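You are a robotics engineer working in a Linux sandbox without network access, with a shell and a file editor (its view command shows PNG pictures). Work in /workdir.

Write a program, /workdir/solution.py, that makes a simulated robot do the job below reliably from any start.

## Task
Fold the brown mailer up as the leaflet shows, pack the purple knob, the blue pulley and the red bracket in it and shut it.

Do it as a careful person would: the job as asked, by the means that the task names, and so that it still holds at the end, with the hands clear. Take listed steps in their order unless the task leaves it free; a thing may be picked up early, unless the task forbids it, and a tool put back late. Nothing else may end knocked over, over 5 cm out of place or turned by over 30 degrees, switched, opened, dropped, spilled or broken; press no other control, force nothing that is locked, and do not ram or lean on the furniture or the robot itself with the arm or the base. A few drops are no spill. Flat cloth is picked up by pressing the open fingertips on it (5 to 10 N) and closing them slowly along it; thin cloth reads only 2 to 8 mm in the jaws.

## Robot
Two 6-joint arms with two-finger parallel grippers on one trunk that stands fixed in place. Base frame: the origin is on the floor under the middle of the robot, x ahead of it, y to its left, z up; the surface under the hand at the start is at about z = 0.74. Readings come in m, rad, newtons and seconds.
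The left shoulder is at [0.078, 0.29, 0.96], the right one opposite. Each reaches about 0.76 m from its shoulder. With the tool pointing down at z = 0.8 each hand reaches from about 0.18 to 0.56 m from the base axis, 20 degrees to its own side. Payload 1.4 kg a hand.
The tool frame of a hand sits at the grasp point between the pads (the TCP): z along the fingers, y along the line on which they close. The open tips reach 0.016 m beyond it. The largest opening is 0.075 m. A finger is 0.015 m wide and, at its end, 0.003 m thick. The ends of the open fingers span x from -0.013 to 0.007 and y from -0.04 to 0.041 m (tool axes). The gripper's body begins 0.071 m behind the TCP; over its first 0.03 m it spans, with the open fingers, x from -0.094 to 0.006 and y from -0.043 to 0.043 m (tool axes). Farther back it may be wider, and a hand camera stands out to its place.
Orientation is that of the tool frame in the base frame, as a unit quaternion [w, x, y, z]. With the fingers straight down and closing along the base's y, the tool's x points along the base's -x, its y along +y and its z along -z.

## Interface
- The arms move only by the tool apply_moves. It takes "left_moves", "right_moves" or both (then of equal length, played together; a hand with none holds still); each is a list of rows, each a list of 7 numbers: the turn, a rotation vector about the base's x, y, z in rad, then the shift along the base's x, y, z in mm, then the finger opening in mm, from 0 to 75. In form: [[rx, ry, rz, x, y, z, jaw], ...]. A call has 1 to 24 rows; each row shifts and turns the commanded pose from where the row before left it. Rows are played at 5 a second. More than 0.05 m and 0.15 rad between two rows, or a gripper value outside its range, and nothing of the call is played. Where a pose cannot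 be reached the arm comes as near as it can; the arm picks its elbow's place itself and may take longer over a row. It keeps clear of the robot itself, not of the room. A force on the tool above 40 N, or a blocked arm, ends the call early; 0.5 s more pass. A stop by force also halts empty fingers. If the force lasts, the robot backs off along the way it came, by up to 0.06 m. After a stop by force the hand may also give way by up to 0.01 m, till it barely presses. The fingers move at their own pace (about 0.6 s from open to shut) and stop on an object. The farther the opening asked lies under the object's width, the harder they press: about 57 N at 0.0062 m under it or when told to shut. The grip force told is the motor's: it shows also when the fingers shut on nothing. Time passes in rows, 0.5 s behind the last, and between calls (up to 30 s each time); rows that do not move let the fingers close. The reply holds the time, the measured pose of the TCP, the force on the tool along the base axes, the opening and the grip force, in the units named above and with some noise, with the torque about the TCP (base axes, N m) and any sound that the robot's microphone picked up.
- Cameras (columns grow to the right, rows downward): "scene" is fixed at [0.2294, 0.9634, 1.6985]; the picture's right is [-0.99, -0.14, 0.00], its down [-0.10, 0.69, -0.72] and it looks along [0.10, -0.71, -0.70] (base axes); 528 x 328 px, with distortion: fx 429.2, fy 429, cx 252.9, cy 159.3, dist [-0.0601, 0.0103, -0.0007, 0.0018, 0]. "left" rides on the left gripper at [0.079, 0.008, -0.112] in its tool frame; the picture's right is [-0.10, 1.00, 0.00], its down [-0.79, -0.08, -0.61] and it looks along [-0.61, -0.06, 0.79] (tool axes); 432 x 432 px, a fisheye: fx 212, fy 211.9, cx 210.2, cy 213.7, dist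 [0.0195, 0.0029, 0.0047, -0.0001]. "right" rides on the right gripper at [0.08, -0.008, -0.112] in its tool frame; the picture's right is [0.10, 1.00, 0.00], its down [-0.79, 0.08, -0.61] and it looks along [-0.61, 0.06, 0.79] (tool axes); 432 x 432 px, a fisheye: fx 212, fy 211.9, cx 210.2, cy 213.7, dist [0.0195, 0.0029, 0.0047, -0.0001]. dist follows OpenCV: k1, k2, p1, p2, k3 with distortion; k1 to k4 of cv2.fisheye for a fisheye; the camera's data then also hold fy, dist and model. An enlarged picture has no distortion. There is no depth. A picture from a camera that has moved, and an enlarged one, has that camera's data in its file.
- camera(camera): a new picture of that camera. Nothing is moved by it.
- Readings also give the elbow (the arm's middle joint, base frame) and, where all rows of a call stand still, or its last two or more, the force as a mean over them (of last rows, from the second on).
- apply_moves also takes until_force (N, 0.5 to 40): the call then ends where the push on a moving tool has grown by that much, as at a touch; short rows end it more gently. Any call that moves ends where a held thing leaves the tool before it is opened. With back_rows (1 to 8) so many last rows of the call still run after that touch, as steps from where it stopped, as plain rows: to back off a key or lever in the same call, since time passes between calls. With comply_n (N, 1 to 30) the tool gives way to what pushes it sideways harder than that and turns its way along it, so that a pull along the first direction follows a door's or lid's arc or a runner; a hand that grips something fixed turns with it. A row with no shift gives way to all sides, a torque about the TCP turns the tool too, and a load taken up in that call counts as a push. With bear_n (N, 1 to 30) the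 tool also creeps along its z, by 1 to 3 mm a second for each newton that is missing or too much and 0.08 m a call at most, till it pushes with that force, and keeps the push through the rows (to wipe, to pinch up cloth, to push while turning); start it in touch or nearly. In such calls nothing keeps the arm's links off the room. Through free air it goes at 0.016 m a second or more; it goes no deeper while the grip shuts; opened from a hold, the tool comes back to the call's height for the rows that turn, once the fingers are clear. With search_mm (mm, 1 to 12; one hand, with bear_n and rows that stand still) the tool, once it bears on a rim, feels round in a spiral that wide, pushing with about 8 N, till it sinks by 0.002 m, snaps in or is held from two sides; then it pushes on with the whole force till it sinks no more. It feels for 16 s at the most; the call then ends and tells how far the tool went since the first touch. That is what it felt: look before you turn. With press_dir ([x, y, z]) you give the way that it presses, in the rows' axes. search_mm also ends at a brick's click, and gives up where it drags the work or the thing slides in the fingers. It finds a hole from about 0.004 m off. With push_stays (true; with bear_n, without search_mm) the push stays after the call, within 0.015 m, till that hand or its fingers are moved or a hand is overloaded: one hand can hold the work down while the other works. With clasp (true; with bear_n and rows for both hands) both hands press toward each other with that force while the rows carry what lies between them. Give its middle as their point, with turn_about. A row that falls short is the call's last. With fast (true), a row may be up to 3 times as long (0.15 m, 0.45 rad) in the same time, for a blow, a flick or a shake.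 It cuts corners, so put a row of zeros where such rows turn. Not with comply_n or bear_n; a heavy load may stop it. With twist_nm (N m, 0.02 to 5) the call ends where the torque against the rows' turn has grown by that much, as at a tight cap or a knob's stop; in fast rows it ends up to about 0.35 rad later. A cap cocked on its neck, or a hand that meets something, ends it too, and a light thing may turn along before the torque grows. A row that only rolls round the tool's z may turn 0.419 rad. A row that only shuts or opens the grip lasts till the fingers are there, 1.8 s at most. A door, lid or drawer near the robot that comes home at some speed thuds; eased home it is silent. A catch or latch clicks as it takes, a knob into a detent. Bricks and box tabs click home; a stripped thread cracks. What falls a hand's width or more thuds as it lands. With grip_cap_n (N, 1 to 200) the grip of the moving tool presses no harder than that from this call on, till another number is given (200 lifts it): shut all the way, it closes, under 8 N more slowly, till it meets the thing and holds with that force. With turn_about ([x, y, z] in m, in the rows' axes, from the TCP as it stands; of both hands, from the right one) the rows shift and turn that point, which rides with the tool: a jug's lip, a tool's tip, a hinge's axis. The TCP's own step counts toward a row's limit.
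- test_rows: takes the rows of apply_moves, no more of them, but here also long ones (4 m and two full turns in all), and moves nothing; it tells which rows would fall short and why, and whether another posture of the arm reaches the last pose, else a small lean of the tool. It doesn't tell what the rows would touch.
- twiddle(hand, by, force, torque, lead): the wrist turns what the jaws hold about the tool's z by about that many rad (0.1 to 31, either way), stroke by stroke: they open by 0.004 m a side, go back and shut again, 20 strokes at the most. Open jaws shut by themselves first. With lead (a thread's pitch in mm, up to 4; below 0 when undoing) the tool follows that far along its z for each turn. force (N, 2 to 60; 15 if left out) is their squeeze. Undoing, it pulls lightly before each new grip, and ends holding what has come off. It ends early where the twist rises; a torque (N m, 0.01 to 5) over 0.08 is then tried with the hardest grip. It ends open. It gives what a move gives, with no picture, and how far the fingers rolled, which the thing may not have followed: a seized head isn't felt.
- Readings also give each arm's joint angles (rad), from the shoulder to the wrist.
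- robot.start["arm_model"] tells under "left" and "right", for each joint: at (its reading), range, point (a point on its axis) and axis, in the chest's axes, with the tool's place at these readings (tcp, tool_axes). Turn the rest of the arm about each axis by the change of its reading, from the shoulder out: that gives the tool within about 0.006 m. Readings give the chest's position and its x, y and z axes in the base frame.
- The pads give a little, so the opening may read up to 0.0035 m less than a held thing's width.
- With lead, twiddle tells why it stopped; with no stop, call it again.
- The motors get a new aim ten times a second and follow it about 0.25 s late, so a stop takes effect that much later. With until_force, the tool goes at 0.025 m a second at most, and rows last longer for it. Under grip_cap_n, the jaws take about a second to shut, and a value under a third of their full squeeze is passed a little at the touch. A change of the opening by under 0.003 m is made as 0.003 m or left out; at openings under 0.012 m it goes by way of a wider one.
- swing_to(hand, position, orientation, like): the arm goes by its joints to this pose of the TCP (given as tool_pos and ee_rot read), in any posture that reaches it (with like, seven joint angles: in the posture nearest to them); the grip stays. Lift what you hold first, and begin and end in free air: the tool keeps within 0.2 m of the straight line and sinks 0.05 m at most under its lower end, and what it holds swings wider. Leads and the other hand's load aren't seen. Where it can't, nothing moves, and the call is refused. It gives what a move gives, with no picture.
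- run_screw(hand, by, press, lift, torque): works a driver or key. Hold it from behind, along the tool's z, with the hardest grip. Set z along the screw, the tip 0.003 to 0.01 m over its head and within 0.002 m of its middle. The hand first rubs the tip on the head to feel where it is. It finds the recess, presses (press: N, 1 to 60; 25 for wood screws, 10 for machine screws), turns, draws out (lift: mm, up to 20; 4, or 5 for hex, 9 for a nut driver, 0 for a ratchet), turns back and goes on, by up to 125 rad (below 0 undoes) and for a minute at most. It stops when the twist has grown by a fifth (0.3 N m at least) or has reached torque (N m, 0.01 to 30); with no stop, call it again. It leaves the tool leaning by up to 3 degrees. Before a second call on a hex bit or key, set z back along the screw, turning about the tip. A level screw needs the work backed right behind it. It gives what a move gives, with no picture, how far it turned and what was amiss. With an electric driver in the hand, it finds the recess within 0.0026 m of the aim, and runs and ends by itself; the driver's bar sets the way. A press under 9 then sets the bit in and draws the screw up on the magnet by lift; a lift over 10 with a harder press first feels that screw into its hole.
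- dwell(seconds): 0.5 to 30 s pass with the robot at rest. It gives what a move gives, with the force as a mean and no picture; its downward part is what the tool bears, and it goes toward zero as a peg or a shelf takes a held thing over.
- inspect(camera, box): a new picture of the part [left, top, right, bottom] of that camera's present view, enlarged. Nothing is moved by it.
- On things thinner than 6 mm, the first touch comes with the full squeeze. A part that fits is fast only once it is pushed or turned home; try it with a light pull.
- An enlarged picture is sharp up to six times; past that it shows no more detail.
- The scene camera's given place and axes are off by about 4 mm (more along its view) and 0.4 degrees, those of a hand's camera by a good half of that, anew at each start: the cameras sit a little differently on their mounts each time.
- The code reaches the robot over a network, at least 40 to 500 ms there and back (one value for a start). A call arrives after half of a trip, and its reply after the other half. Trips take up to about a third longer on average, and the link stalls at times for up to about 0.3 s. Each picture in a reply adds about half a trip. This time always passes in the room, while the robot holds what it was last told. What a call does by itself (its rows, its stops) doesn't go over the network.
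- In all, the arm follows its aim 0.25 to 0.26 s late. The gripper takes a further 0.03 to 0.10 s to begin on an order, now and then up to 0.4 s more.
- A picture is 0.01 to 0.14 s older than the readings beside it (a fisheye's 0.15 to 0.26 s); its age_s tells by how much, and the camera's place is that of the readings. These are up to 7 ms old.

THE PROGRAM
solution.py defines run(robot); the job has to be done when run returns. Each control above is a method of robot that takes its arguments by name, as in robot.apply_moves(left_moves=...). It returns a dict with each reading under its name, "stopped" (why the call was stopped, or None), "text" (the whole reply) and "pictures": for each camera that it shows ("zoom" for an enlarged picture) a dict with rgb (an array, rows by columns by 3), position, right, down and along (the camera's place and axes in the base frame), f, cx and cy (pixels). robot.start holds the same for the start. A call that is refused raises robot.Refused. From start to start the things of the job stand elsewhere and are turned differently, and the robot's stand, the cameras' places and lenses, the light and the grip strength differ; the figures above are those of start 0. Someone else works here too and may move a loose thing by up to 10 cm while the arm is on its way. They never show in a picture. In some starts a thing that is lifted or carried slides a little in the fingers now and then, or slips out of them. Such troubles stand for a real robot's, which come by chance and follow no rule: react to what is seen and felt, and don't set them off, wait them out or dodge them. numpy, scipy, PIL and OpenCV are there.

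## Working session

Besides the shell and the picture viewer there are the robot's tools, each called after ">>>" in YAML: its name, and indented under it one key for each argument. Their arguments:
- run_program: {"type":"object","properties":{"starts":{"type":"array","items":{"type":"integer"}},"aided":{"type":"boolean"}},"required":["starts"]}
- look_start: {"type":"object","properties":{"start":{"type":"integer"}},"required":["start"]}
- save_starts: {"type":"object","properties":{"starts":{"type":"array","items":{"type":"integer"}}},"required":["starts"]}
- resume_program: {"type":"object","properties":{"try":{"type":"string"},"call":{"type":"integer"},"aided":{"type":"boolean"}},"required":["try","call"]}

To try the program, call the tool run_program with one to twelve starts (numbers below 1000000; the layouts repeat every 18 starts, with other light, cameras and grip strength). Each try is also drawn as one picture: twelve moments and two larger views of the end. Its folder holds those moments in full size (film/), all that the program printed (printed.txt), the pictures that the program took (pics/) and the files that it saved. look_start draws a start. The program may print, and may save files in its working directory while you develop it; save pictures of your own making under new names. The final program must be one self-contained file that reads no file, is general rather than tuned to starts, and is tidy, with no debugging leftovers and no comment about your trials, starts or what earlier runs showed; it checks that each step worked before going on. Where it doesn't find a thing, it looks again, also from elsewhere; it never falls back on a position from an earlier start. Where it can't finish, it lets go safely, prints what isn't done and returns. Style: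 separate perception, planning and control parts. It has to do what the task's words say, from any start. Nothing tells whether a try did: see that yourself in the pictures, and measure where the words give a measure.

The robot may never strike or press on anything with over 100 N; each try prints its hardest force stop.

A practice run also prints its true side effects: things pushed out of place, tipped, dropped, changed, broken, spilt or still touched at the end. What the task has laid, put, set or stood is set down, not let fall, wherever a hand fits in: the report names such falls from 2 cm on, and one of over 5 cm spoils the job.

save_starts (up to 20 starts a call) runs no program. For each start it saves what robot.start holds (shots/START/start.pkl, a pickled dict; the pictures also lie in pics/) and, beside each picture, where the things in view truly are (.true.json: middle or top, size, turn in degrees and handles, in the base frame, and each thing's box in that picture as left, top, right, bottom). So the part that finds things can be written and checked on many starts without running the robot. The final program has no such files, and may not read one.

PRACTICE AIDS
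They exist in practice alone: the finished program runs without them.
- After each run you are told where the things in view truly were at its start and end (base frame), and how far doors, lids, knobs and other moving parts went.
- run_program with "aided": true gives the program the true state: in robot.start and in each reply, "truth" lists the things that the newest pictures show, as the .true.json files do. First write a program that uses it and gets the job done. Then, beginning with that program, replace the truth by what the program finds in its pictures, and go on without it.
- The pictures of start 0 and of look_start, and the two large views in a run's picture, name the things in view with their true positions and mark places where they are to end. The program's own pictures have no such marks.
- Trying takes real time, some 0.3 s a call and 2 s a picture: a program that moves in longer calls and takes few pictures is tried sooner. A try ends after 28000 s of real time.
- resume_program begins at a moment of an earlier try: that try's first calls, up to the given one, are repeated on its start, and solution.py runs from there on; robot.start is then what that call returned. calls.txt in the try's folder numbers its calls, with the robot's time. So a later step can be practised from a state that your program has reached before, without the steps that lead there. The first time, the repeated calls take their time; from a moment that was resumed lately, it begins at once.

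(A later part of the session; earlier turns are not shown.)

```bash
cd /workdir && cat src/3_perception.py src/6_bench.py
```

```text
# ======================================================================================
# Perception
# ======================================================================================


def ramp(values, zero, one):
    return np.clip((values - zero) / (one - zero), 0, 1)


def given_pose(data):
    """A camera's pose as the picture's data state it."""
    axes = np.stack([data["right"], data["down"], data["along"]], 1)
    return make_pose(nearest_rotation(axes), 1000 * np.array(data["position"]))


class Picture:
    """One camera picture with its lens, its pose and what its colours show."""

    def __init__(self, data, pose=None):
        self.pose = given_pose(data) if pose is None else pose
        self.focal = np.array([data["f"], data["fy"]])
        self.centre = np.array([data["cx"], data["cy"]])
        self.distortion = np.array(data["dist"], float)
        self.fisheye = data["model"] == "fisheye"
        self.rgb = cv2.GaussianBlur(data["rgb"].astype(np.float32), (0, 0), 0.7)
        hue, self.saturation, self.value = cv2.split(cv2.cvtColor(self.rgb, cv2.COLOR_RGB2HSV))
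        self.hue = hue / 2
        self.card = self.coloured(7, 26, 0.24) * ramp(self.value, 28, 40)
        self.mat = self.coloured(38, 92, 0.14) * ramp(self.value, 18, 28)
        pale = ramp(self.saturation, 0.22, 0.17) * ramp(self.value, 115, 135)
        self.background = np.maximum(self.mat, pale)
        self.evidence = cv2.resize(self.card - self.background, None, fx=0.25, fy=0.25, interpolation=cv2.INTER_AREA)

    def coloured(self, low, high, saturation):
        away = np.abs((self.hue - (low + high) / 2 + 90) % 180 - 90) - (high - low) / 2
        return ramp(away, 2, -2) * ramp(self.saturation, saturation - 0.03, saturation + 0.03)

    def _pixels(self, seen):
        k = self.distortion
        if self.fisheye:
            radius = np.maximum(np.hypot(seen[..., 0], seen[..., 1]), 1e-9)
            angle = np.arctan2(radius, seen[..., 2])
            square = np.minimum(angle, 1.5) ** 2
            bent = angle * (1 + square * (k[0] + square * (k[1] + square * (k[2] + square * k[3]))))
            return seen[..., :2] * (bent / radius)[..., None] * self.focal + self.centre
        x, y = np.moveaxis(seen[..., :2] / np.maximum(seen[..., 2:], 1e-6), -1, 0)
        square = x * x + y * y
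        gain = 1 + square * (k[0] + square * (k[1] + square * k[4]))
        bent = [x * gain + 2 * k[2] * x * y + k[3] * (square + 2 * x * x),
                y * gain + 2 * k[3] * x * y + k[2] * (square + 2 * y * y)]
        return np.stack(bent, -1) * self.focal + self.centre

    def project(self, points):
        return self._pixels(transform(inverse(self.pose), points))

    def on_plane(self, pixel, height):
        """The point at this height that a pixel shows, or None if the pixel looks above it."""
        plain = guess = (np.asarray(pixel, float) - self.centre) / self.focal
        for _ in range(6):
            angle = max(np.linalg.norm(guess), 1e-9)
            ray = np.r_[guess * np.sin(angle) / angle, np.cos(angle)] if self.fisheye else np.r_[guess, 1]
            guess = guess + plain - (self._pixels(ray) - self.centre) / self.focal
        ray = self.pose[:3, :3] @ ray
        return self.pose[:3, 3] + ray * (height - self.pose[2, 3]) / ray[2] if ray[2] < -0.1 else None

    @staticmethod
    def sample(image, pixels):
        return cv2.remap(image, pixels.astype(np.float32), None, cv2.INTER_LINEAR, borderMode=cv2.BORDER_CONSTANT)

    def cover(self, loops, scale=1.0):
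        """The mask of the pixels that these polygons cover."""
        mask = np.zeros([int(round(size * scale)) for size in self.hue.shape], np.uint8)
        pixels = np.clip((self.project(np.concatenate(loops)) + 0.5) * scale - 0.5, -2000, 2000)
        for polygon in np.split(np.int32(pixels * 8), np.cumsum([len(loop) for loop in loops])[:-1]):
            cv2.fillPoly(mask, [polygon], 1, shift=3)
        return mask

    def blobs(self, part):
        """The convex hulls of the patches that have a part's colour."""
        mask = np.uint8(self.coloured(*part.hues, 0.3) * ramp(self.value, 28, 40) > 0.5)
        contours, _ = cv2.findContours(mask, cv2.RETR_EXTERNAL, cv2.CHAIN_APPROX_SIMPLE)
        hulls = [cv2.convexHull(contour).reshape(-1, 2).astype(np.float32) for contour in contours]
        return [hull for hull in hulls if cv2.contourArea(hull) > 25]


class Outline:
    """Points along the edges of the mailer's panels, for matching it with pictures."""

    def __init__(self, spacing=7, loop_spacing=30):
        points, normals, owners, self.loops = [], [], [], {}
        for index, (name, panel) in enumerate(PANELS.items()):
            loop = []
            for start, end in zip(panel.outline, np.roll(panel.outline, -1, 0)):
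                length, along = np.linalg.norm(end - start), unit(end - start)
                loop += list(np.linspace(start, end, int(length / loop_spacing) + 2)[:-1])
                count = int(round((length - 3) / spacing)) if length > 8 else 0
                for distance in 1.5 + (length - 3) * (np.arange(count) + 0.5) / max(count, 1):
                    points.append([*(start + along * distance), CARD / 2])
                    normals.append([along[1], -along[0], 0])
                    owners.append(index)
            self.loops[name] = np.c_[loop, np.full(len(loop), CARD / 2)]
        self.points, self.normals, self.owners = np.array(points), np.array(normals), np.array(owners)

    def polygons(self, box):
        return [transform(box.panel(name), loop) for name, loop in self.loops.items()]

    def edges(self, box):
        """The points, their outward directions and their panels' normals in the base frame."""
        frames = np.array([box.panel(name) for name in PANELS])[self.owners]
        turned = [np.einsum("nij,nj->ni", frames[:, :3, :3], local) for local in (self.points, self.normals)]
        return turned[0] + frames[:, :3, 3], turned[1], frames[:, :3, 2]


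OUTLINE = Outline()

# Spreads of a box's pose: shifts along, then turns about the base's x, y and z.
ON_TABLE = (12, 12, 1, 0.6, 0.6, 5)
SLIGHTLY_RAISED = (15, 15, 5, 3, 4, 6)
IN_THE_AIR = (20, 20, 15, 8, 8, 8)
UNCALIBRATED = (80, 80, 60, 10, 10, 15)

Sighting = namedtuple("Sighting", "box hits agreement")


def match_edges(picture, box, reach):
    """Looks across the box's silhouette for the border between card and background.

    Returns the points' indices, their places, the pixels found, the directions of search and
    for how many other points the picture plainly shows no border.
    """
    points, outward, faces = OUTLINE.edges(box)
    pixels = picture.project(points)
    along = unit(picture.project(points + np.cross(faces, outward)) - pixels)
    across = np.stack([along[:, 1], -along[:, 0]], 1)
    across *= np.sign(np.sum(across * (picture.project(points + outward) - pixels), 1))[:, None]
    outer_face = np.sign(np.sum(across * (picture.project(points + faces) - pixels), 1))
    points = points + faces * outer_face[:, None] * CARD / 2
    pixels = picture.project(points)

    def strip(image, offsets, chosen=slice(None)):
        return picture.sample(image, pixels[chosen, None] + across[chosen, None] * offsets[None, :, None])

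    in_view = np.all((pixels > 4) & (pixels < np.array(picture.hue.shape[::-1]) - 5), 1)
    rim = np.flatnonzero(in_view & ~strip(picture.cover(OUTLINE.polygons(box)), np.array([2.5, 4.5, 7])).any(1))
    if not len(rim):
        return rim, points[rim], pixels[rim], across[rim], 0
    margin = 16
    offsets = np.arange(-2 * reach - margin, 2 * reach + margin + 1) / 2
    card, background, rgb = (strip(image, offsets, rim) for image in (picture.card, picture.background, picture.rgb))

    def window(profile, first, last):
        return np.stack([profile[:, margin + k:profile.shape[1] - margin + k] for k in range(first, last + 1)])

    contrast = np.linalg.norm(window(rgb, 2, 2)[0] - window(rgb, -2, -2)[0], axis=-1)
    inside = (window(card, -16, -3).max(0) > 0.6) & (window(background, -9, -4).mean(0) < 0.35)
    outside = window(background, 4, 9).mean(0) > 0.55
    offsets = offsets[margin:-margin]
    merit = contrast * inside * outside * np.exp(-0.5 * (offsets / reach) ** 2)
    best, rows = np.clip(merit.argmax(1), 1, len(offsets) - 2), np.arange(len(rim))
    before, peak, after = (contrast[rows, best + k] for k in (-1, 0, 1))
    offset = offsets[best] + 0.5 * np.clip(0.5 * (before - after) / np.minimum(before - 2 * peak + after, -1e-6), -1, 1)
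    hit = merit[rows, best] > 6
    plain = np.maximum(card.mean(1), background.mean(1)) > 0.85
    chosen = rim[hit]
    return chosen, points[chosen], pixels[chosen] + across[chosen] * offset[hit, None], across[chosen], np.sum(plain & ~hit)


def fit_box(pictures, guess, pose_spread=ON_TABLE, fold_spreads=None, reaches=(24, 16, 11, 7, 5, 3, 3)):
    """Fits the box's pose and the named creases to its silhouettes, starting from a guess."""
    fold_spreads = fold_spreads or {}
    spreads = np.r_[pose_spread, list(fold_spreads.values())]
    moves = {crease: np.array([crease in lineage(name) for name in PANELS]) for crease in fold_spreads}
    change, box, hits, misses = np.zeros(len(spreads)), guess, 0, 0
    for reach in reaches:
        rows, errors, misses = [np.zeros((0, len(spreads)))], [np.zeros(0)], 0
        for picture in pictures:
            chosen, points, found, across, missed = match_edges(picture, box, reach)
            pixels = picture.project(points)
            slope = np.stack([np.sum(across * (picture.project(points + step) - pixels), 1) for step in np.eye(3)], 1)
            columns = [slope, np.radians(np.cross(points - box.pose[:3, 3], slope))]
            for crease, moved in moves.items():
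                frame, panel = box.panel(crease), PANELS[crease]
                swing = np.cross(frame[:3, :3] @ panel.axis, points - transform(frame, panel.hinge))
                columns.append(np.radians(np.sum(swing * slope, 1) * moved[OUTLINE.owners[chosen]])[:, None])
            rows.append(np.hstack(columns))
            errors.append(np.sum(across * (found - pixels), 1))
            misses += missed
        rows, errors, step = np.vstack(rows), np.concatenate(errors), np.zeros(len(spreads))
        noise = 1.5 + 0.5 * reach
        for round_ in range(4):
            weights = 1 / (1 + ((errors - rows @ step) / ((0.25 if round_ else 1) * reach)) ** 2) / noise ** 2
            step = np.linalg.solve(rows.T @ (rows * weights[:, None]) + np.diag(spreads ** -2.0),
                                   rows.T @ (weights * errors) - change / spreads ** 2)
        change = change + step
        pose = make_pose(rotation(np.radians(step[3:6])) @ box.pose[:3, :3], box.pose[:3, 3] + step[:3])
        box = Box(pose, {**box.folds, **{crease: box[crease] + angle for crease, angle in zip(moves, step[6:])}})
        hits = np.sum(np.abs(errors - rows @ step) < 2)
        misses += len(errors) - hits
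    return Sighting(box, int(hits), hits / max(hits + misses, 1))


def card_score(pictures, polygons):
    """How much more card than background these polygons cover, in blocks of 4 by 4 pixels."""
    return sum(float(np.sum(picture.evidence * picture.cover(polygons, 0.25))) for picture in pictures)


def search_box(pictures, guess, spans, steps):
    """Tries a grid of shifts and turns on the table; returns the box that covers the most card."""
    polygons = OUTLINE.polygons(guess)
    grids = [np.arange(-(span // step), span // step + 1) * step for span, step in zip(spans, steps)]
    motions = [shift(x, y) @ turn_about(guess.pose[:3, 3], (0, 0, 1), yaw) for x, y, yaw in itertools.product(*grids)]
    best = max(motions, key=lambda motion: card_score(pictures, [transform(motion, loop) for loop in polygons]))
    return guess.placed(best @ guess.pose)


def convincing(sighting, hits=45):
    return sighting.hits >= hits and sighting.agreement >= 0.62


def refit_box(pictures, guess, pose_spread, fold_spreads):
    """Fits the box from several starts round a guess, and after a wide search if none convinces."""
    def best(starts):
        return max((fit_box(pictures, start, pose_spread, fold_spreads) for start in starts),
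                   key=lambda sighting: sighting.hits * sighting.agreement)

    steps = [sign * spread * axis for spread, axis in zip(pose_spread, np.eye(3)) if spread > 5 for sign in (1, -1)]
    starts = [guess] + [guess.placed(shift(*step) @ guess.pose) for step in steps]
    starts += [guess.folded(**{crease: guess[crease] + sign * spread})
               for crease, spread in fold_spreads.items() if spread > 5 for sign in (1, -1)]
    sighting = best(starts)
    if not convincing(sighting):
        sighting = best([sighting.box, search_box(pictures, guess, (120, 120, 30), (20, 20, 10))])
    return sighting


def scan_fold(pictures, box, crease, angles):
    """The card score of each of these angles of one crease."""
    return np.array([card_score(pictures, OUTLINE.polygons(box.folded(**{crease: angle}))) for angle in angles])


def part_overlap(picture, blobs, part, pose):
    """How well a part at this pose matches a patch of its colour, from 0 to 1."""
    model = cv2.convexHull(picture.project(transform(pose, part.hull)).astype(np.float32)).reshape(-1, 2)
    area = cv2.contourArea(model)
    shared = [(cv2.intersectConvexConvex(model, blob)[0], cv2.contourArea(blob)) for blob in blobs]
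    return max([common / (area + own - common) for common, own in shared if 0 < common <= area * 1.01], default=0.0)


def find_part(pictures, part, near=None, within=1e9):
    """The pose of a part that lies at table height and its best match in one picture; or None, 0."""
    views = [(picture, picture.blobs(part)) for picture in pictures]
    yaws = (0,) if part.grip_yaws is None else range(0, 360, 30)

    def overlaps(guess):
        return np.array([part_overlap(picture, blobs, part, on_table(*guess)) for picture, blobs in views])

    def cost(guess):
        return -np.sum(overlaps(guess) ** 2)

    places = [picture.on_plane(blob.mean(0), TABLE + PART_HEIGHT / 2) for picture, blobs in views for blob in blobs]
    places = [place[:2] for place in places if place is not None and 120 < place[0] < 720 and abs(place[1]) < 720]
    places = [place for place in places if near is None or np.linalg.norm(place - near[:2]) < within]
    if not places:
        return None, 0.0
    place = min(places, key=lambda spot: cost((*spot, 0)))
    fits = []
    for yaw in sorted(yaws, key=lambda angle: cost((*place, angle)))[:4]:
        first = np.r_[place, yaw]
        simplex = np.vstack([first, first + np.diag([6, 6, 15])])
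        fits.append(minimize(cost, first, method="Nelder-Mead", options={"initial_simplex": simplex, "xatol": 0.3, "fatol": 1e-3}))
    best = min(fits, key=lambda fit: fit.fun).x
    return on_table(*best), overlaps(best).max()


class MatMap:
    """Where the work mat has been seen bare."""

    CELL = 10.0

    def __init__(self):
        self.origin = np.array([100.0, -800.0])
        self.cells = self.origin + self.CELL * np.stack(np.meshgrid(np.arange(75), np.arange(161), indexing="ij"), -1)
        self.bare = np.zeros(self.cells.shape[:2], bool)

    def add_picture(self, picture):
        points = np.concatenate([self.cells, np.full((*self.bare.shape, 1), TABLE)], -1)
        steep = unit(picture.pose[:3, 3] - points)[..., 2] > 0.3
        self.bare |= steep & (picture.sample(picture.mat, picture.project(points)) > 0.7)

    def add_footprint(self, polygon):
        """Counts the place of a thing that will be moved as bare."""
        mask = np.zeros(self.bare.shape, np.uint8)
        cv2.fillPoly(mask, [np.int32(np.round((polygon[:, :2] - self.origin) / self.CELL))[:, ::-1].copy()], 1)
        self.bare |= cv2.dilate(mask, np.ones((3, 3), np.uint8)) > 0

    def clearance(self, points):
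        """How far each point is from anything but bare mat; negative on such things."""
        bare = cv2.morphologyEx(np.uint8(self.bare), cv2.MORPH_CLOSE, np.ones((3, 3), np.uint8))
        distance = cv2.distanceTransform(bare, cv2.DIST_L2, 5) - cv2.distanceTransform(1 - bare, cv2.DIST_L2, 5)
        index = np.round((np.asarray(points)[..., :2] - self.origin) / self.CELL).astype(int)
        index = np.clip(index, 0, np.array(self.bare.shape) - 1)
        return self.CELL * distance[index[..., 0], index[..., 1]]


# ======================================================================================
# The bench: looking and moving with a belief of where things are
# ======================================================================================

LOOKOUT = viewing((-110, 260, 260), (20, 0, 80))
ONE_CARD = (1.3, 4.0)
DOUBLE_WALL = (6.5, 10.5)


class Bench:
    """The robot at its work, and what it believes of the mailer and the parts."""

    def __init__(self, robot):
        self.driver = Driver(robot)
        self.hands = self.driver.hands
        self.box = Box(on_table(325, 50))
        self.parts = {}
        self.mat = MatMap()
        self.unsure = set()

    def other(self, hand):
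        return self.hands[hand.side > 0]

    def reach(self, hand):
        return Reach(hand, self.box.pose)

    def move(self, aims, wait=0, pose=None, **folds):
        """Moves the hands; the mailer is expected to take this pose and these folds."""
        self.unsure.update(folds)
        self.driver.move(aims, wait)
        self.expect(pose, **folds)

    def expect(self, pose=None, **folds):
        self.box = Box(self.box.pose if pose is None else pose, {**self.box.folds, **folds})
        self.unsure.update(folds)

    def confirm_hold(self, hand, thing, widths, lifted=0):
        if not widths[0] < hand.width < widths[1]:
            raise Setback(f"the {hand.name} hand missed the {thing}: it closed to {hand.width:.1f} mm")
        hand.hold = Hold(thing, hand.width, hand.tool()[2, 3] - lifted)

    def release(self, hand, jaw=30, distance=60):
        hand.hold = None
        opened = hand.aim.eased().but(jaw=jaw)
        self.move({hand: [hand.aim.eased(), opened, opened, opened.backed_off(distance)]})

    def look(self, hands, spread=ON_TABLE):
        """Takes pictures from where these hands are and fits the mailer to them."""
        pictures = [self.driver.picture(hand) for hand in hands]
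        guess = self.box.placed(laid_flat(self.box.pose)) if spread == ON_TABLE else self.box
        fold_spreads = {crease: 12 if crease in self.unsure else 3 for crease in guess.folds}
        sighting = refit_box(pictures, guess, spread, fold_spreads)
        if not convincing(sighting):
            raise Setback("the mailer is not to be made out")
        self.box, self.unsure = sighting.box, set()
        if spread == ON_TABLE:
            self.box = self.box.placed(laid_flat(self.box.pose))
        return pictures

    def look_out(self, hands, spread=ON_TABLE):
        """Looks at the mailer from above its sides."""
        self.move({hand: [Reach(hand, laid_flat(self.box.pose)).pose(LOOKOUT, hand.aim.jaw, step=40)] for hand in hands})
        return self.look(hands, spread)


class Survey:
    """Finds the flat mailer and the parts, and calibrates both arms on the mailer's outline."""

    # The TCP's place over the mailer and the tool's attitude.
    VIEWS = (((20, 120, 120), (-10, 0, 25)), ((10, 135, 110), (-90, -10, 0)), ((30, 135, 130), (-60, -8, 44)),
             ((20, 110, 130), (-30, 8, 0)), ((60, 120, 120), (30, -25, 0)), ((20, 170, 160), (80, 0, 45)))
    FIRST_REACHES = (28, 24, 20, 16, 11, 7, 5, 3, 3)

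    def __init__(self, bench):
        self.bench = bench
        self.pictures = []

    def calibrate(self):
        bench, driver = self.bench, self.bench.driver
        self.find_blank()
        x, y = bench.box.pose[:2, 3]
        centre = on_table(max(330, x + 30), np.clip(y, -60, 100))
        for hand in bench.hands:
            hand.arm.sightings.clear()
        self.pictures, misses = [], {}
        bench.move({hand: [Reach(hand, centre).pose(make_pose(TOOL_DOWN, (0, 170, 210)), 75, step=40)] for hand in bench.hands})
        for place, angles in self.VIEWS:
            bench.move({hand: [Reach(hand, centre).pose(make_pose(attitude(*angles), place), 75, step=40)] for hand in bench.hands})
            for hand in bench.hands:
                picture = driver.picture(hand)
                seen = self.sight_blank(picture, (60, 60, 16))
                if seen:
                    picture.pose = bench.box.pose @ inverse(seen.pose) @ picture.pose
                    misses[hand] = hand.learn(picture.pose)
                    self.pictures.append(picture)
        if any(len(misses.get(hand, [])) < 4 or misses[hand].max() > 8 for hand in bench.hands):
            raise Setback("the pictures of the flat mailer disagree")
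        for picture in self.pictures:
            bench.mat.add_picture(picture)
        for polygon in OUTLINE.polygons(bench.box):
            bench.mat.add_footprint(polygon)

    def sight_blank(self, picture, spans):
        """The flat mailer where a hand's picture shows it, or None."""
        for searched in (False, True):
            guess = search_box([picture], self.bench.box, spans, (30, 30, 16)) if searched else self.bench.box
            sighting = fit_box([picture], guess, UNCALIBRATED, reaches=self.FIRST_REACHES)
            if sighting.hits >= 85 and sighting.agreement >= 0.78:
                return sighting.box
        return None

    def find_blank(self):
        """The scene camera places the mailer best, where a hand's camera bears it out."""
        bench, spans = self.bench, (150, 300, 48)
        bench.box = Box(on_table(325, 50))
        scene = bench.driver.scene_picture()
        from_scene = fit_box([scene], search_box([scene], bench.box, spans, (30, 30, 16)), reaches=(12, 8, 5, 3, 3))
        from_hand = next(filter(None, (self.sight_blank(bench.driver.picture(hand), spans) for hand in bench.hands)), None)
        if convincing(from_scene) and (not from_hand or np.linalg.norm((from_hand.pose - from_scene.box.pose)[:3, 3]) < 70):
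            bench.box = Box(laid_flat(from_scene.box.pose))
        elif from_hand:
            bench.box = Box(laid_flat(from_hand.pose))
        else:
            raise Setback("the flat mailer is not in sight")

    def find_parts(self):
        for part in PARTS:
            pose, overlap = find_part(self.pictures, part)
            self.bench.parts[part.name] = pose if overlap > 0.55 else self.search_part(part)
            self.bench.mat.add_footprint(transform(self.bench.parts[part.name], disc(32, 0, 0)[::2]))

    def search_part(self, part):
        """Looks over the table from one place after another."""
        bench = self.bench
        for x, y, yaw in ((330, 230, 0), (330, 330, 40), (300, 200, -50), (260, 330, 70)):
            bench.move({hand: [Reach(hand, on_table(0, 0)).pose(make_pose(attitude(yaw), (x, y, 250)), 75, step=40)]
                        for hand in bench.hands})
            pose, overlap = find_part([bench.driver.picture(hand) for hand in bench.hands], part)
            if overlap > 0.55:
                return pose
        raise Setback(f"the {part.name} is not in sight")
```

```bash
cd /workdir && cat src/7_steps.py
```

```text
# ======================================================================================
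# The steps of the job
# ======================================================================================


def down(force):
    return np.array([0.0, 0.0, -force])


class LongWalls:
    """One hand steers the lid by a wing; the other holds the floor, creases the back wall and takes the front wall."""

    LIFT = 120

    def __init__(self, bench, hand, place):
        self.bench, self.hand, self.helper, self.place = bench, hand, bench.other(hand), place
        self.grip = WingGrip(hand)

    def steer(self, back, wing=0, lid=0, twist=30, frame=None, **options):
        return self.grip.aim(self.bench.box.pose if frame is None else frame, back, wing, twist, lid, **options)

    def raising(self, back):
        """The wing's aim while the back wall comes up for the first time."""
        wing, twist = (np.interp(back, [20, 45, 60, 75, 98], values) for values in ([35, 30, 25, 18, 10], [-14, -5, 10, 18, 22]))
        return self.steer(back, wing, twist=twist)

    def hold_down(self, u, v, turn):
        """The helper's aims above a spot of the mailer, on it and pressing it; the attitude is in base axes."""
        reach = Reach(self.helper, shift(*transform(self.bench.reach(self.helper).frame, (u, v, 0))))
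        return [reach.tip((0, 0, 30), turn), reach.tip((0, 0, CARD), turn, step=10), reach.tip((0, 0, CARD), turn, push=down(19))]

    def take_wing(self):
        """Pries the flat wing up by its edge, slips a finger under it and pinches it."""
        bench, hand = self.bench, self.hand
        self.grip = WingGrip(hand)

        def edge(v, z, push=NO_PUSH, step=30):
            return bench.reach(hand).tip((197, v, z), attitude(0, -18, 8), 46, 1, push, step)

        def fork(v, z, step=8):
            turn = self.grip.tool(0, 35, -14)[:3, :3]
            return bench.reach(hand).pose(make_pose(turn, [185, v, z] - turn @ (PAD_MIDDLE + [0, 15, 0])), 30, step=step)

        on_lid = (165, 10, attitude(0, -18, 22))
        bench.move({hand: [edge(150, 110, step=40)],
                    self.helper: [bench.reach(self.helper).tip((150, 60, 110), on_lid[2], step=40)]})
        bench.look(bench.hands)
        bench.move({hand: [edge(145, 15), edge(145, 0, step=8), edge(145, 0, down(5))], self.helper: self.hold_down(*on_lid)})
        seat = [edge(138, 0, (0, -3, -5)), edge(135, 0, (0, -6, -5)), edge(135, 0, (0, -8, -4)), edge(135, 0, (0, -8, -3))]
        arc = [edge(WING_V - 1 + 49 * cosd(angle), 49 * sind(angle), (0, -8, 0), 4) for angle in (4, 10, 20, 31, 42)]
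        bench.move({hand: seat + arc + [edge(128, 33), edge(146, 30)]}, **hand.own_folds(wing=17))
        pinch = self.raising(0)
        bench.move({hand: [fork(150, 30, 30), fork(142, 6), fork(120, 7), pinch.but(jaw=8, step=5), pinch]},
                   wait=3, **hand.own_folds(wing=35))
        bench.confirm_hold(hand, "wing", ONE_CARD)

    def bring_to_place(self):
        """Raises the lid clear of what stands behind it and slides the mailer to where both hands reach it well."""
        bench, hand, helper = self.bench, self.hand, self.helper
        if not hand.hold:
            self.take_wing()
        start = bench.box.pose
        near = np.clip((350 - start[0, 3]) / 100, 0, 1)
        on_floor = self.hold_down(max(-30, 245 - start[0, 3]), 0, attitude(-30 - 60 * near, -22 + 22 * near, 25 + 10 * near))
        bench.move({helper: [helper.aim.eased(), bench.reach(helper).beside(helper.aim, (0, 0, 25))] + on_floor})
        top = 92 - 22 * near
        bench.move({hand: [self.raising(back) for back in np.linspace(20, top, 5)]}, wait=3, back=top, **hand.own_folds(wing=15))
        bench.move({hand: [self.steer(55, 18, twist=15)]}, back=55)
        bench.move({helper: [on_floor[1], bench.reach(helper).beside(on_floor[1], (20, 40, 110))]})
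        way = [shift(z=3) @ blend(start, self.place, share) for share in (0.25, 0.5, 0.75, 1)] + [self.place]
        bench.move({hand: [self.steer(55, 18, twist=15, frame=frame) for frame in way],
                    helper: [Reach(helper, self.place).pose(LOOKOUT, step=40)]}, pose=self.place)
        bench.look([helper], SLIGHTLY_RAISED)
        bench.expect(laid_flat(bench.box.pose))
        self.grip.refit(bench.box.pose, 55, 18, 15)

    def crease_back(self):
        """Card springs back by almost half, so the wall is folded right over and pressed."""
        bench, hand, helper = self.bench, self.hand, self.helper
        reach = bench.reach(helper)
        turn = attitude(-30, -22, 25)
        on_floor = self.hold_down(-30, 0, turn)
        bench.move({helper: [reach.tip((-50, 40, 100), turn)] + on_floor})
        bench.move({hand: [self.steer(75, 12, twist=25), self.steer(94, 4, push=down(3))]}, back=94, **hand.own_folds(wing=4))
        bench.move({hand: [self.steer(96, 4, push=down(6))],
                    helper: [on_floor[1], reach.tip((-42, 0, 22), turn), reach.tip((-70, 40, 60), turn),
                             reach.tip((-100, 190, 120), attitude(-40, -15, 30))]})
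        turn = attitude(-55, 0, 22)
        bench.move({hand: [self.steer(back, 0, lid, push=down(6)) for back, lid in ((110, -2), (124, -4), (138, -6))],
                    helper: [reach.tip((-40, 240, 120), turn), reach.tip((45, 220, 90), turn)]},
                   back=133, **hand.own_folds(wing=0))

        def on_wall(back, force, gap=0):
            spot = transform(panel_pose("back", {"back": back}), [BACK_U + 49, 30, -gap]) + [4 * sind(back), 0, 0]
            return reach.tip(spot, turn, push=force * np.array([-sind(back + 6), 0, cosd(back + 6)]), step=30 if gap else 8)

        bench.move({helper: [reach.tip((42, 130, 70), turn), on_wall(135, 0, 16), on_wall(136, 3)]})
        for back, force in ((141, 7), (145, 11), (149, 15), (153, 19)):
            bench.move({helper: [on_wall(back, force)], hand: [self.steer(back, -2, -6, push=(0.35 * force, 0, -4))]},
                       wait=6, back=back - 6)
        bench.driver.dwell(8)
        bench.move({hand: [self.steer(142, 0, -6, push=down(5))],
                    helper: [on_wall(146, 0), on_wall(140, 0, 25), reach.tip((36, 130, 70), turn), reach.tip((30, 230, 100), turn)]},
                   back=136)
        bench.move({hand: [self.steer(125, 0, -4, push=down(4)), self.steer(105, 0, -3, push=down(2)), self.steer(90, 2, -1)],
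                    helper: [reach.tip((-60, 250, 160), turn)]}, back=90)
        bench.look_out([helper])
        self.grip.refit(bench.box.pose, 90, 2, 30)

    def fold_front(self):
        """The flat front wall can only be taken in the air; both hands fold it up as they set the mailer down."""
        bench, hand, helper = self.bench, self.hand, self.helper
        start = bench.box.pose
        air = shift(-10, 15 * hand.side, self.LIFT) @ self.place @ make_pose(rot_z(18 * hand.side))
        bench.move({hand: [self.steer(78, 5, frame=shift(z=20) @ start), self.steer(69, 7, frame=shift(z=50) @ start),
                           self.steer(60, 8, frame=air, step=20)],
                    helper: [Reach(helper, air).pose(viewing((-170, 270, 150), (0, 0, 40)), 46, step=40)]},
                   wait=2, pose=shift(z=-12) @ air @ tilt(10), back=70)
        bench.look([helper], IN_THE_AIR)
        level = self.fork_front()
        grip = FrontGrip(helper, 56)
        offset, steering, folding = inverse(air) @ level, [], []
        for share in np.linspace(0, 1, 15)[1:]:
            frame = blend(air, shift(z=self.LIFT) @ self.place, ramp(share, 0.3, 0.9))
            frame = shift(z=-self.LIFT * ramp(share, 0.3, 1)) @ frame
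            steering.append(self.steer(60 + 24 * share, 8 - 5 * share, frame=frame, step=40))
            frame = frame @ blend(offset, np.eye(4), min(1, 1.5 * share)) @ tilt(26 * (1 - share))
            folding.append(grip.aim(frame, np.interp(share, [0, 0.3, 0.8], [14, 50, 90]), step=40))
        bench.move({hand: steering, helper: folding}, pose=self.place, back=84, front=90)
        bench.move({helper: [folding[-1].but(push=down(8))]})
        bench.release(hand)

    def fork_front(self):
        """Takes the front wall between the open jaws; returns the mailer's frame without its tilt."""
        bench, helper = self.bench, self.helper
        turn = square_attitude(-90, -50, 22)

        def frames():
            level = bench.box.pose @ tilt(-np.degrees(np.arcsin(-bench.box.pose[2, 0])))
            return level, transform(inverse(level) @ bench.box.panel("front"), [-120, 56 * helper.side, CARD / 2])

        def fork(ahead, up, step=30):
            level, edge = frames()
            return Reach(helper, level).pose(make_pose(turn, [edge[0] + ahead, 56, edge[2] + up] - turn @ PAD_MIDDLE), 46, step=step)

        bench.move({helper: [fork(-45, 60), fork(-25, 25)]})
        bench.look([helper], IN_THE_AIR)
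        level, seated = frames()[0], fork(28, 0, 10)
        pinch = FrontGrip(helper, 56).aim(level @ tilt(26), 14)
        bench.move({helper: [fork(-16, 2), seated]})
        bench.move({helper: [seated.towards(pinch, 0.7).but(jaw=40), pinch.but(jaw=12), pinch]},
                   wait=3, pose=level @ tilt(26), back=84, front=14)
        bench.confirm_hold(helper, "front wall", ONE_CARD, self.LIFT)
        return level


class SideWall:
    """One hand folds in the ears of its side, rolls the side flap over them and locks its tabs in the floor."""

    # An ear's angle, and the tool's attitude at that angle.
    EAR_ATTITUDES = {"front_ear": ((-15, 0, -2, 16), (55, 0, -17, 18), (152, 0, -22, 21)),
                     "back_ear": ((-15, 68, -3, 44), (152, 68, -33, 43))}

    def __init__(self, bench, hand):
        self.bench, self.hand, self.helper = bench, hand, bench.other(hand)

    def walls(self):
        return {crease: self.bench.box[crease] for crease in ("front", "back", "lid")}

    def fold_ear(self, ear, approach, retreat):
        bench, hand, reach = self.bench, self.hand, self.bench.reach(self.hand)
        keys = np.array(self.EAR_ATTITUDES[ear], float)
        spot = (np.sign(PANELS[ear].outline[0, 0]) * (BACK_U + 30), WALL_V + 42)

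        def push(angle, force=1.5):
            folds = {**self.walls(), ear: angle}
            tool = behind(ear, folds, spot, attitude(*(np.interp(angle, keys[:, 0], keys[:, k]) for k in (1, 2, 3))))
            return reach.pose(tool, push=force * panel_pose(ear, folds)[:3, 2])

        first, last = push(-19, 0), push(95, 0)
        bench.move({hand: [reach.beside(first, offset) for offset in approach] + [first]})
        bench.move({hand: [push(angle) for angle in (0, 20, 40, 60, 80, 100, 118, 135, 152)]}, wait=8, **hand.own_folds(**{ear: 152}))
        bench.move({hand: [push(125, 0), last, reach.beside(last, retreat)]}, **hand.own_folds(**{ear: 85}))

    def fold_ears(self):
        self.fold_ear("front_ear", [(0, 30, 90), (0, 10, 55)], (0, 20, 45))
        self.fold_ear("back_ear", [(-60, 45, 25), (0, 40, 5)], (-5, 50, 25))

    def low(self, v, z, step=30):
        return self.bench.reach(self.hand).tip((-32, v, z), attitude(0, -10, np.interp(v, [205, 240], [46, 34])), step=step)

    def curl(self, outer, top=0, inner=0, lean=None, jaw=0, gap=None, force=0, step=12):
        lean = np.interp(outer, [30, 60, 90], [50, 45, 30]) if lean is None else lean
        tool, jaw = curl_pose(outer, top, inner, lean, jaw, gap)
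        normal = panel_pose("inner", {"outer": outer, "top": top, "inner": inner})[:3, 2]
        return self.bench.reach(self.hand).pose(tool, jaw, force * normal, step)

    def get_under_flap(self, lifting, lifted):
        """By these aims the helper lifts the flap's edge off the table; then it lowers the flap onto the finger."""
        bench, hand, helper = self.bench, self.hand, self.helper
        resting, before = helper.aim, bench.box
        under, curls = self.low(205, 5, 10), [self.curl(outer) for outer in (16, 21, 26, 30)]
        bench.move({hand: [self.low(215, 100), self.low(245, 45), self.low(238, 5)], helper: lifting}, pose=lifted.pose, **lifted.folds)
        bench.move({hand: [under]})
        bench.move({hand: curls, helper: lifting[-2::-1] + [resting]}, pose=before.pose, **{**before.folds, hand.own("outer"): 28})

    def nudge_back(self):
        """The ears and the lifting have drawn the back wall open; a push on the wing sets it upright again."""
        bench, hand, reach = self.bench, self.hand, self.bench.reach(self.hand)
        lid = bench.box["lid"]

        def push(back, lid_angle, force=0):
            return reach.pose(behind("wing", {"back": back, "lid": lid_angle}, (185, 112), attitude(0, 0, 50)), push=(-force, 0, 0))

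        first, last = push(min(bench.box["back"], 78) - 10, lid), push(82, 2)
        bench.move({hand: [reach.tip((10, 200, 110), attitude(0, 0, 50)), reach.beside(first, (0, 55, 0)), first]})
        bench.move({hand: [push(82, lid, 1), push(90, lid, 1.5), push(93, 3, 1.5), push(93, 6, 1.5)]}, wait=3, back=92, lid=6)
        bench.move({hand: [push(90, 4), last, reach.beside(last, (0, 60, 0))]}, back=86, lid=2)

    def roll(self):
        bench, hand, reach = self.bench, self.hand, self.bench.reach(self.hand)
        bench.move({hand: [self.curl(outer, force=1) for outer in (40, 52, 64, 77, 90)]}, **hand.own_folds(outer=90))
        bench.move({hand: [self.curl(90, 20, lean=28, force=2.5), self.curl(90, 45, lean=25, jaw=25, force=3),
                           self.curl(90, 68, lean=23, jaw=50, gap=20, force=3), self.curl(90, 90, lean=20, jaw=60, gap=10, force=3)]},
                   **hand.own_folds(top=90))
        bench.move({hand: [self.curl(90, 90, inner, lean, jaw, gap, force, 5) for inner, lean, jaw, gap, force
                           in ((15, 15, 60, 3, 3), (32, 9, 50, 0, 3), (47, 3, 40, 0, 2), (62, 0, 30, 0, 1))]},
                   **hand.own_folds(inner=60))

        def astride(v, z, jaw, push=NO_PUSH, step=30):
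            return reach.tip((-22, v, z), attitude(0, -24), jaw, push=push, step=step)

        bench.move({hand: [astride(82.7, 22, 34), astride(82.7, 3, 34, step=6), astride(82.7, 3, 34, down(6))]}, wait=1)
        bench.move({hand: [astride(82.7, 5, 34), astride(87.7, 5, 20), astride(WALL_V, 5, 0)]}, wait=4,
                   **hand.own_folds(top=75, inner=105, front_ear=90, back_ear=90))
        width = hand.width
        bench.move({hand: [astride(WALL_V, 5, 30), astride(WALL_V, 5, 30), reach.beside(astride(WALL_V, 5, 30), (-6, 0, 68))]})
        if not DOUBLE_WALL[0] < width < DOUBLE_WALL[1]:
            raise Setback(f"the {hand.name} inner wall did not go down: the jaws closed to {width:.1f} mm")

    def lock(self):
        """Presses on the wall's top till both tabs click into their slots."""
        bench, hand, reach = self.bench, self.hand, self.bench.reach(self.hand)
        turn, clicks = attitude(-65, -18, 8), bench.driver.clicks
        for u in (-5, -30, 12):
            above = reach.tip((u - 5, 93, 82), turn)
            bench.move({hand: [above, reach.tip((u, 93, 62), turn, step=6), reach.tip((u, 93, 61), turn, push=down(19))]}, wait=5)
            bench.move({hand: [reach.tip((u, 93, 62), turn), above]})
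            if bench.driver.clicks >= clicks + 2:
                bench.expect(**hand.own_folds(outer=90, top=83, inner=97))
                return
        raise Setback(f"the tabs of the {hand.name} wall did not click")

    def fold_first(self):
        """The helper holds the front wall."""
        bench, hand, helper = self.bench, self.hand, self.helper
        bench.look_out([hand])
        grip = FrontGrip(helper, 56)
        bench.expect(front=grip.refit(bench.box.pose))
        pose = bench.box.pose
        bench.move({helper: [grip.aim(pose, 88), grip.aim(pose, 88, down(12))]}, front=88)
        self.fold_ears()
        bench.expect(back=bench.box["back"] - 6)
        bench.look_out([hand])
        pose = bench.box.pose
        grip.refit(pose)
        lifting = [grip.aim(shift(z=z) @ pose, 88, step=20) for z in (0, 18, 35, 50)]
        self.get_under_flap(lifting, Box(pose @ tilt(24), {"front": 64}))
        bench.move({hand: [self.curl(36, force=1), self.curl(46, force=1)], helper: [grip.aim(pose, 92, down(12))]},
                   wait=3, front=92, **hand.own_folds(outer=46))
        bench.move({hand: [self.curl(30), self.curl(12), self.low(245, 10), self.low(250, 70)]},
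                   back=bench.box["back"] - 4, **hand.own_folds(outer=18))
        self.nudge_back()
        bench.look_out([hand])
        bench.move({hand: [self.low(230, 130), self.low(245, 30), self.low(235, 5), self.low(205, 5, 10), self.curl(25)]})
        self.roll()
        self.lock()

    def fold_second(self, place):
        """The helper holds the finished wall of the other side."""
        bench, hand, helper = self.bench, self.hand, self.helper
        slide_by_wall(bench, helper, place)
        self.fold_ears()
        bench.look_out([hand])
        hinge = transform(bench.box.pose, (0, 98.3 * helper.side, CARD / 2))
        rolls = [turn_about(hinge, hand.side * bench.box.pose[:3, 0], angle) for angle in (0, 3, 6, 9)]
        self.get_under_flap([helper.aim.eased().but(pose=roll @ helper.aim.pose) for roll in rolls], Box(rolls[-1] @ bench.box.pose))
        self.roll()
        self.lock()


def take_side_wall(bench, hand):
    reach, turn = bench.reach(hand), attitude(0, -28)
    astride = reach.tip((-5, WALL_V, 24), turn, 40, step=14)
    bench.move({hand: [reach.tip((-40, 110, 130), turn, 40), reach.tip((-25, WALL_V, 85), turn, 40), astride,
                       astride.but(jaw=15), reach.tip((-5, WALL_V, 24), turn)]}, wait=3)
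    bench.confirm_hold(hand, "side wall", DOUBLE_WALL)


def slide_by_wall(bench, hand, place):
    """Slides the box by its finished wall on this hand's side, and keeps it pressed down there."""
    helper = bench.other(hand)
    if not hand.hold:
        bench.look_out([hand])
        take_side_wall(bench, hand)
    if helper.hold:
        bench.release(helper, 36, 60)
    start, grip = bench.box.pose, inverse(bench.box.pose) @ hand.aim.pose
    lookout = Reach(helper, start).pose(LOOKOUT, helper.aim.jaw, step=40)
    bench.move({helper: [lookout]})
    way = [shift(z=3) @ start, shift(z=3) @ place, place]
    bench.move({hand: [Aim(pose @ grip, step=16) for pose in way] + [Aim(place @ grip, push=down(10))],
                helper: [Reach(helper, place).pose(LOOKOUT, helper.aim.jaw, step=16)]}, pose=place)
    bench.look([helper])


class Lid:
    """Bends the tuck flap and the wings in and shuts the lid with the tuck flap held back."""

    def __init__(self, bench, hand):
        self.bench, self.hand, self.helper = bench, hand, bench.other(hand)

    def stance(self):
        return {crease: self.bench.box[crease] for crease in ("back", "lid")}

    def hold_lid(self):
        bench, hand, reach = self.bench, self.hand, self.bench.reach(self.hand)
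        turn = square_attitude(86, 0, 48)
        tool = make_pose(turn, transform(panel_pose("lid", self.stance()), [LID_U + 85, 66, CARD / 2]) - turn @ PAD_MIDDLE)
        astride = reach.pose(tool, 50, step=20)
        off = astride.backed_off(75)
        bench.move({hand: [reach.beside(off, (-70, 40, 0)), reach.beside(off, (0, 25, 0)), astride]})
        bench.move({hand: [astride.but(jaw=12), astride.but(jaw=0), astride.but(jaw=0), reach.pose(tool, push=down(7))]}, wait=2)
        bench.confirm_hold(hand, "lid", ONE_CARD)

    def hold_front(self):
        bench, helper = self.bench, self.helper
        grip, pose, front = FrontGrip(helper, 30), bench.box.pose, bench.box["front"]
        astride = grip.aim(pose, front, jaw=40)
        off = astride.backed_off(60, 30)
        bench.move({helper: [bench.reach(helper).beside(off, (0, 130, 40)), off, astride]})
        bench.move({helper: [astride.but(jaw=12), astride.but(jaw=0), astride.but(jaw=0), grip.aim(pose, front, down(10))]}, wait=2)
        bench.confirm_hold(helper, "front wall", ONE_CARD)

    def bend(self, hand, aims, **options):
        """Moves one hand while the other, which holds the box, pushes against it."""
        holder = self.bench.other(hand)
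        self.bench.move({hand: aims, holder: [self.steady.but(push=self.steady.push - 0.8 * aim.push) for aim in aims]}, **options)

    def bend_tuck(self):
        bench, hand, reach = self.bench, self.helper, self.bench.reach(self.helper)
        self.steady = self.hand.aim

        def push(angle, force=0, jaw=50, gap=0):
            folds = {**self.stance(), "tuck": angle}
            turn = square_attitude(np.interp(angle, [0, 90], [80, 74]), np.interp(angle, [0, 20, 50], [10, 8, 0]),
                                   np.interp(angle, [0, 40, 90, 130], [40, 34, 20, 18]))
            tool = behind("tuck", folds, (TUCK_U + 44, 18), turn, jaw, 1, gap)
            return reach.pose(tool, jaw, force * panel_pose("tuck", folds)[:3, 2], 12)

        first, last = push(0, gap=14), push(70)
        bench.move({hand: [reach.beside(first, (-90, 110, 30)), reach.beside(first, (0, 110, 30)), first.but(step=25)]})
        self.bend(hand, [push(0), push(8, 4.5), push(18, 6), push(30, 6), push(44, 6), push(58, 6), push(72, 6), push(86, 5.5),
                         push(100, 5), push(114, 4.5, 44), push(126, 4, 38)], wait=2, tuck=126)
        bench.driver.dwell(6)
        self.bend(hand, [push(110, 2, 44), push(90, 1), last, reach.beside(last, (0, 90, 20))], tuck=76)

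    def bend_wing(self, hand):
        bench, reach = self.bench, self.bench.reach(hand)
        self.steady = bench.other(hand).aim

        def push(angle, force=0, jaw=60, gap=0):
            folds = {**self.stance(), "wing": angle}
            turn = square_attitude(84, np.interp(angle, [90, 150], [-2, -9]), np.interp(angle, [90, 150], [54, 56]))
            tool = behind("wing", folds, (LID_U + 72, WING_V + 38), turn, jaw, 1, gap)
            return reach.pose(tool, jaw, force * panel_pose("wing", folds)[:3, 2], 12)

        first, last = push(0, gap=14), push(90)
        bench.move({hand: [reach.beside(first, (-10, 50, 40)), reach.beside(first, (0, 40, 20)), first.but(step=25)]})
        self.bend(hand, [push(0), push(8, 2.8), push(18, 4), push(30, 4), push(44, 4), push(58, 4), push(72, 4), push(86, 3.6),
                         push(103, 3.2), push(120, 3, 50), push(138, 2, 36), push(150, 1, 26), push(160, 0, 18)],
                  wait=2, **hand.own_folds(wing=160))
        bench.driver.dwell(6)
        self.bend(hand, [push(140, 1, 34), push(115, 1, 50), last, reach.beside(last, (0, 40, 15))], **hand.own_folds(wing=94))

    def bend_flaps(self):
        bench, hand, helper = self.bench, self.hand, self.helper
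        bench.look_out(bench.hands)
        self.hold_lid()
        bench.look([helper])
        self.bend_tuck()
        bench.look_out([helper])
        self.bend_wing(helper)
        bench.look_out([helper])
        self.hold_front()
        bench.release(hand, 50, 75)
        bench.look_out([hand])
        self.bend_wing(hand)
        bench.look_out([hand])
        bench.release(helper, 36, 50)

    def shut(self):
        bench, hand = self.bench, self.helper
        bench.look_out(bench.hands)
        reach, back, lid, tuck = bench.reach(hand), bench.box["back"], bench.box["lid"], bench.box["tuck"]

        def cage(lid_angle, tuck_angle, lean, depth, force=0, jaw=None):
            tool, jaw = cage_pose(back, lid_angle, tuck_angle, lean, depth, jaw)
            return reach.pose(tool, jaw, down(force), 10)

        def on_lid(lid_angle, force=0, jaw=62, lean=0, gap=0):
            tool = behind("lid", {"back": back, "lid": lid_angle}, (LID_U + 84, -10), square_attitude(-90, lean, 26), jaw, 1, gap)
            return reach.pose(tool, jaw, down(force), 8)

        first = cage(lid, tuck, 0, 24, jaw=32)
        bench.move({self.hand: [bench.reach(self.hand).pose(viewing((-110, 380, 220), (20, 0, 80)), step=40)],
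                    hand: [reach.beside(first, (-110, 60, 20)), reach.beside(first, (-60, 10, 35)), reach.beside(first, (0, 0, 25))]})
        bench.move({hand: [first, cage(lid + 2, 105, 0, 25, 7, 30), cage(lid + 5, 132, 0, 30, 7)]}, tuck=140)
        bench.move({hand: [cage(angle, 132, lean, 30, force) for angle, lean, force
                           in ((14, 0, 7), (24, -2, 6), (36, -8, 5), (48, -16, 4), (60, -24, 3), (70, -30, 3), (76, -33, 3))]},
                   wait=2, lid=72)
        bench.move({hand: [on_lid(76, 3, 50, -18), on_lid(77, 4)]}, tuck=100)
        bench.move({hand: [on_lid(83, 5), on_lid(90, 6), on_lid(91, 14)]}, lid=91, tuck=92)
        bench.driver.dwell(10)
        bench.move({hand: [on_lid(91), on_lid(91, gap=50)]})
        bench.look_out(bench.hands)
```

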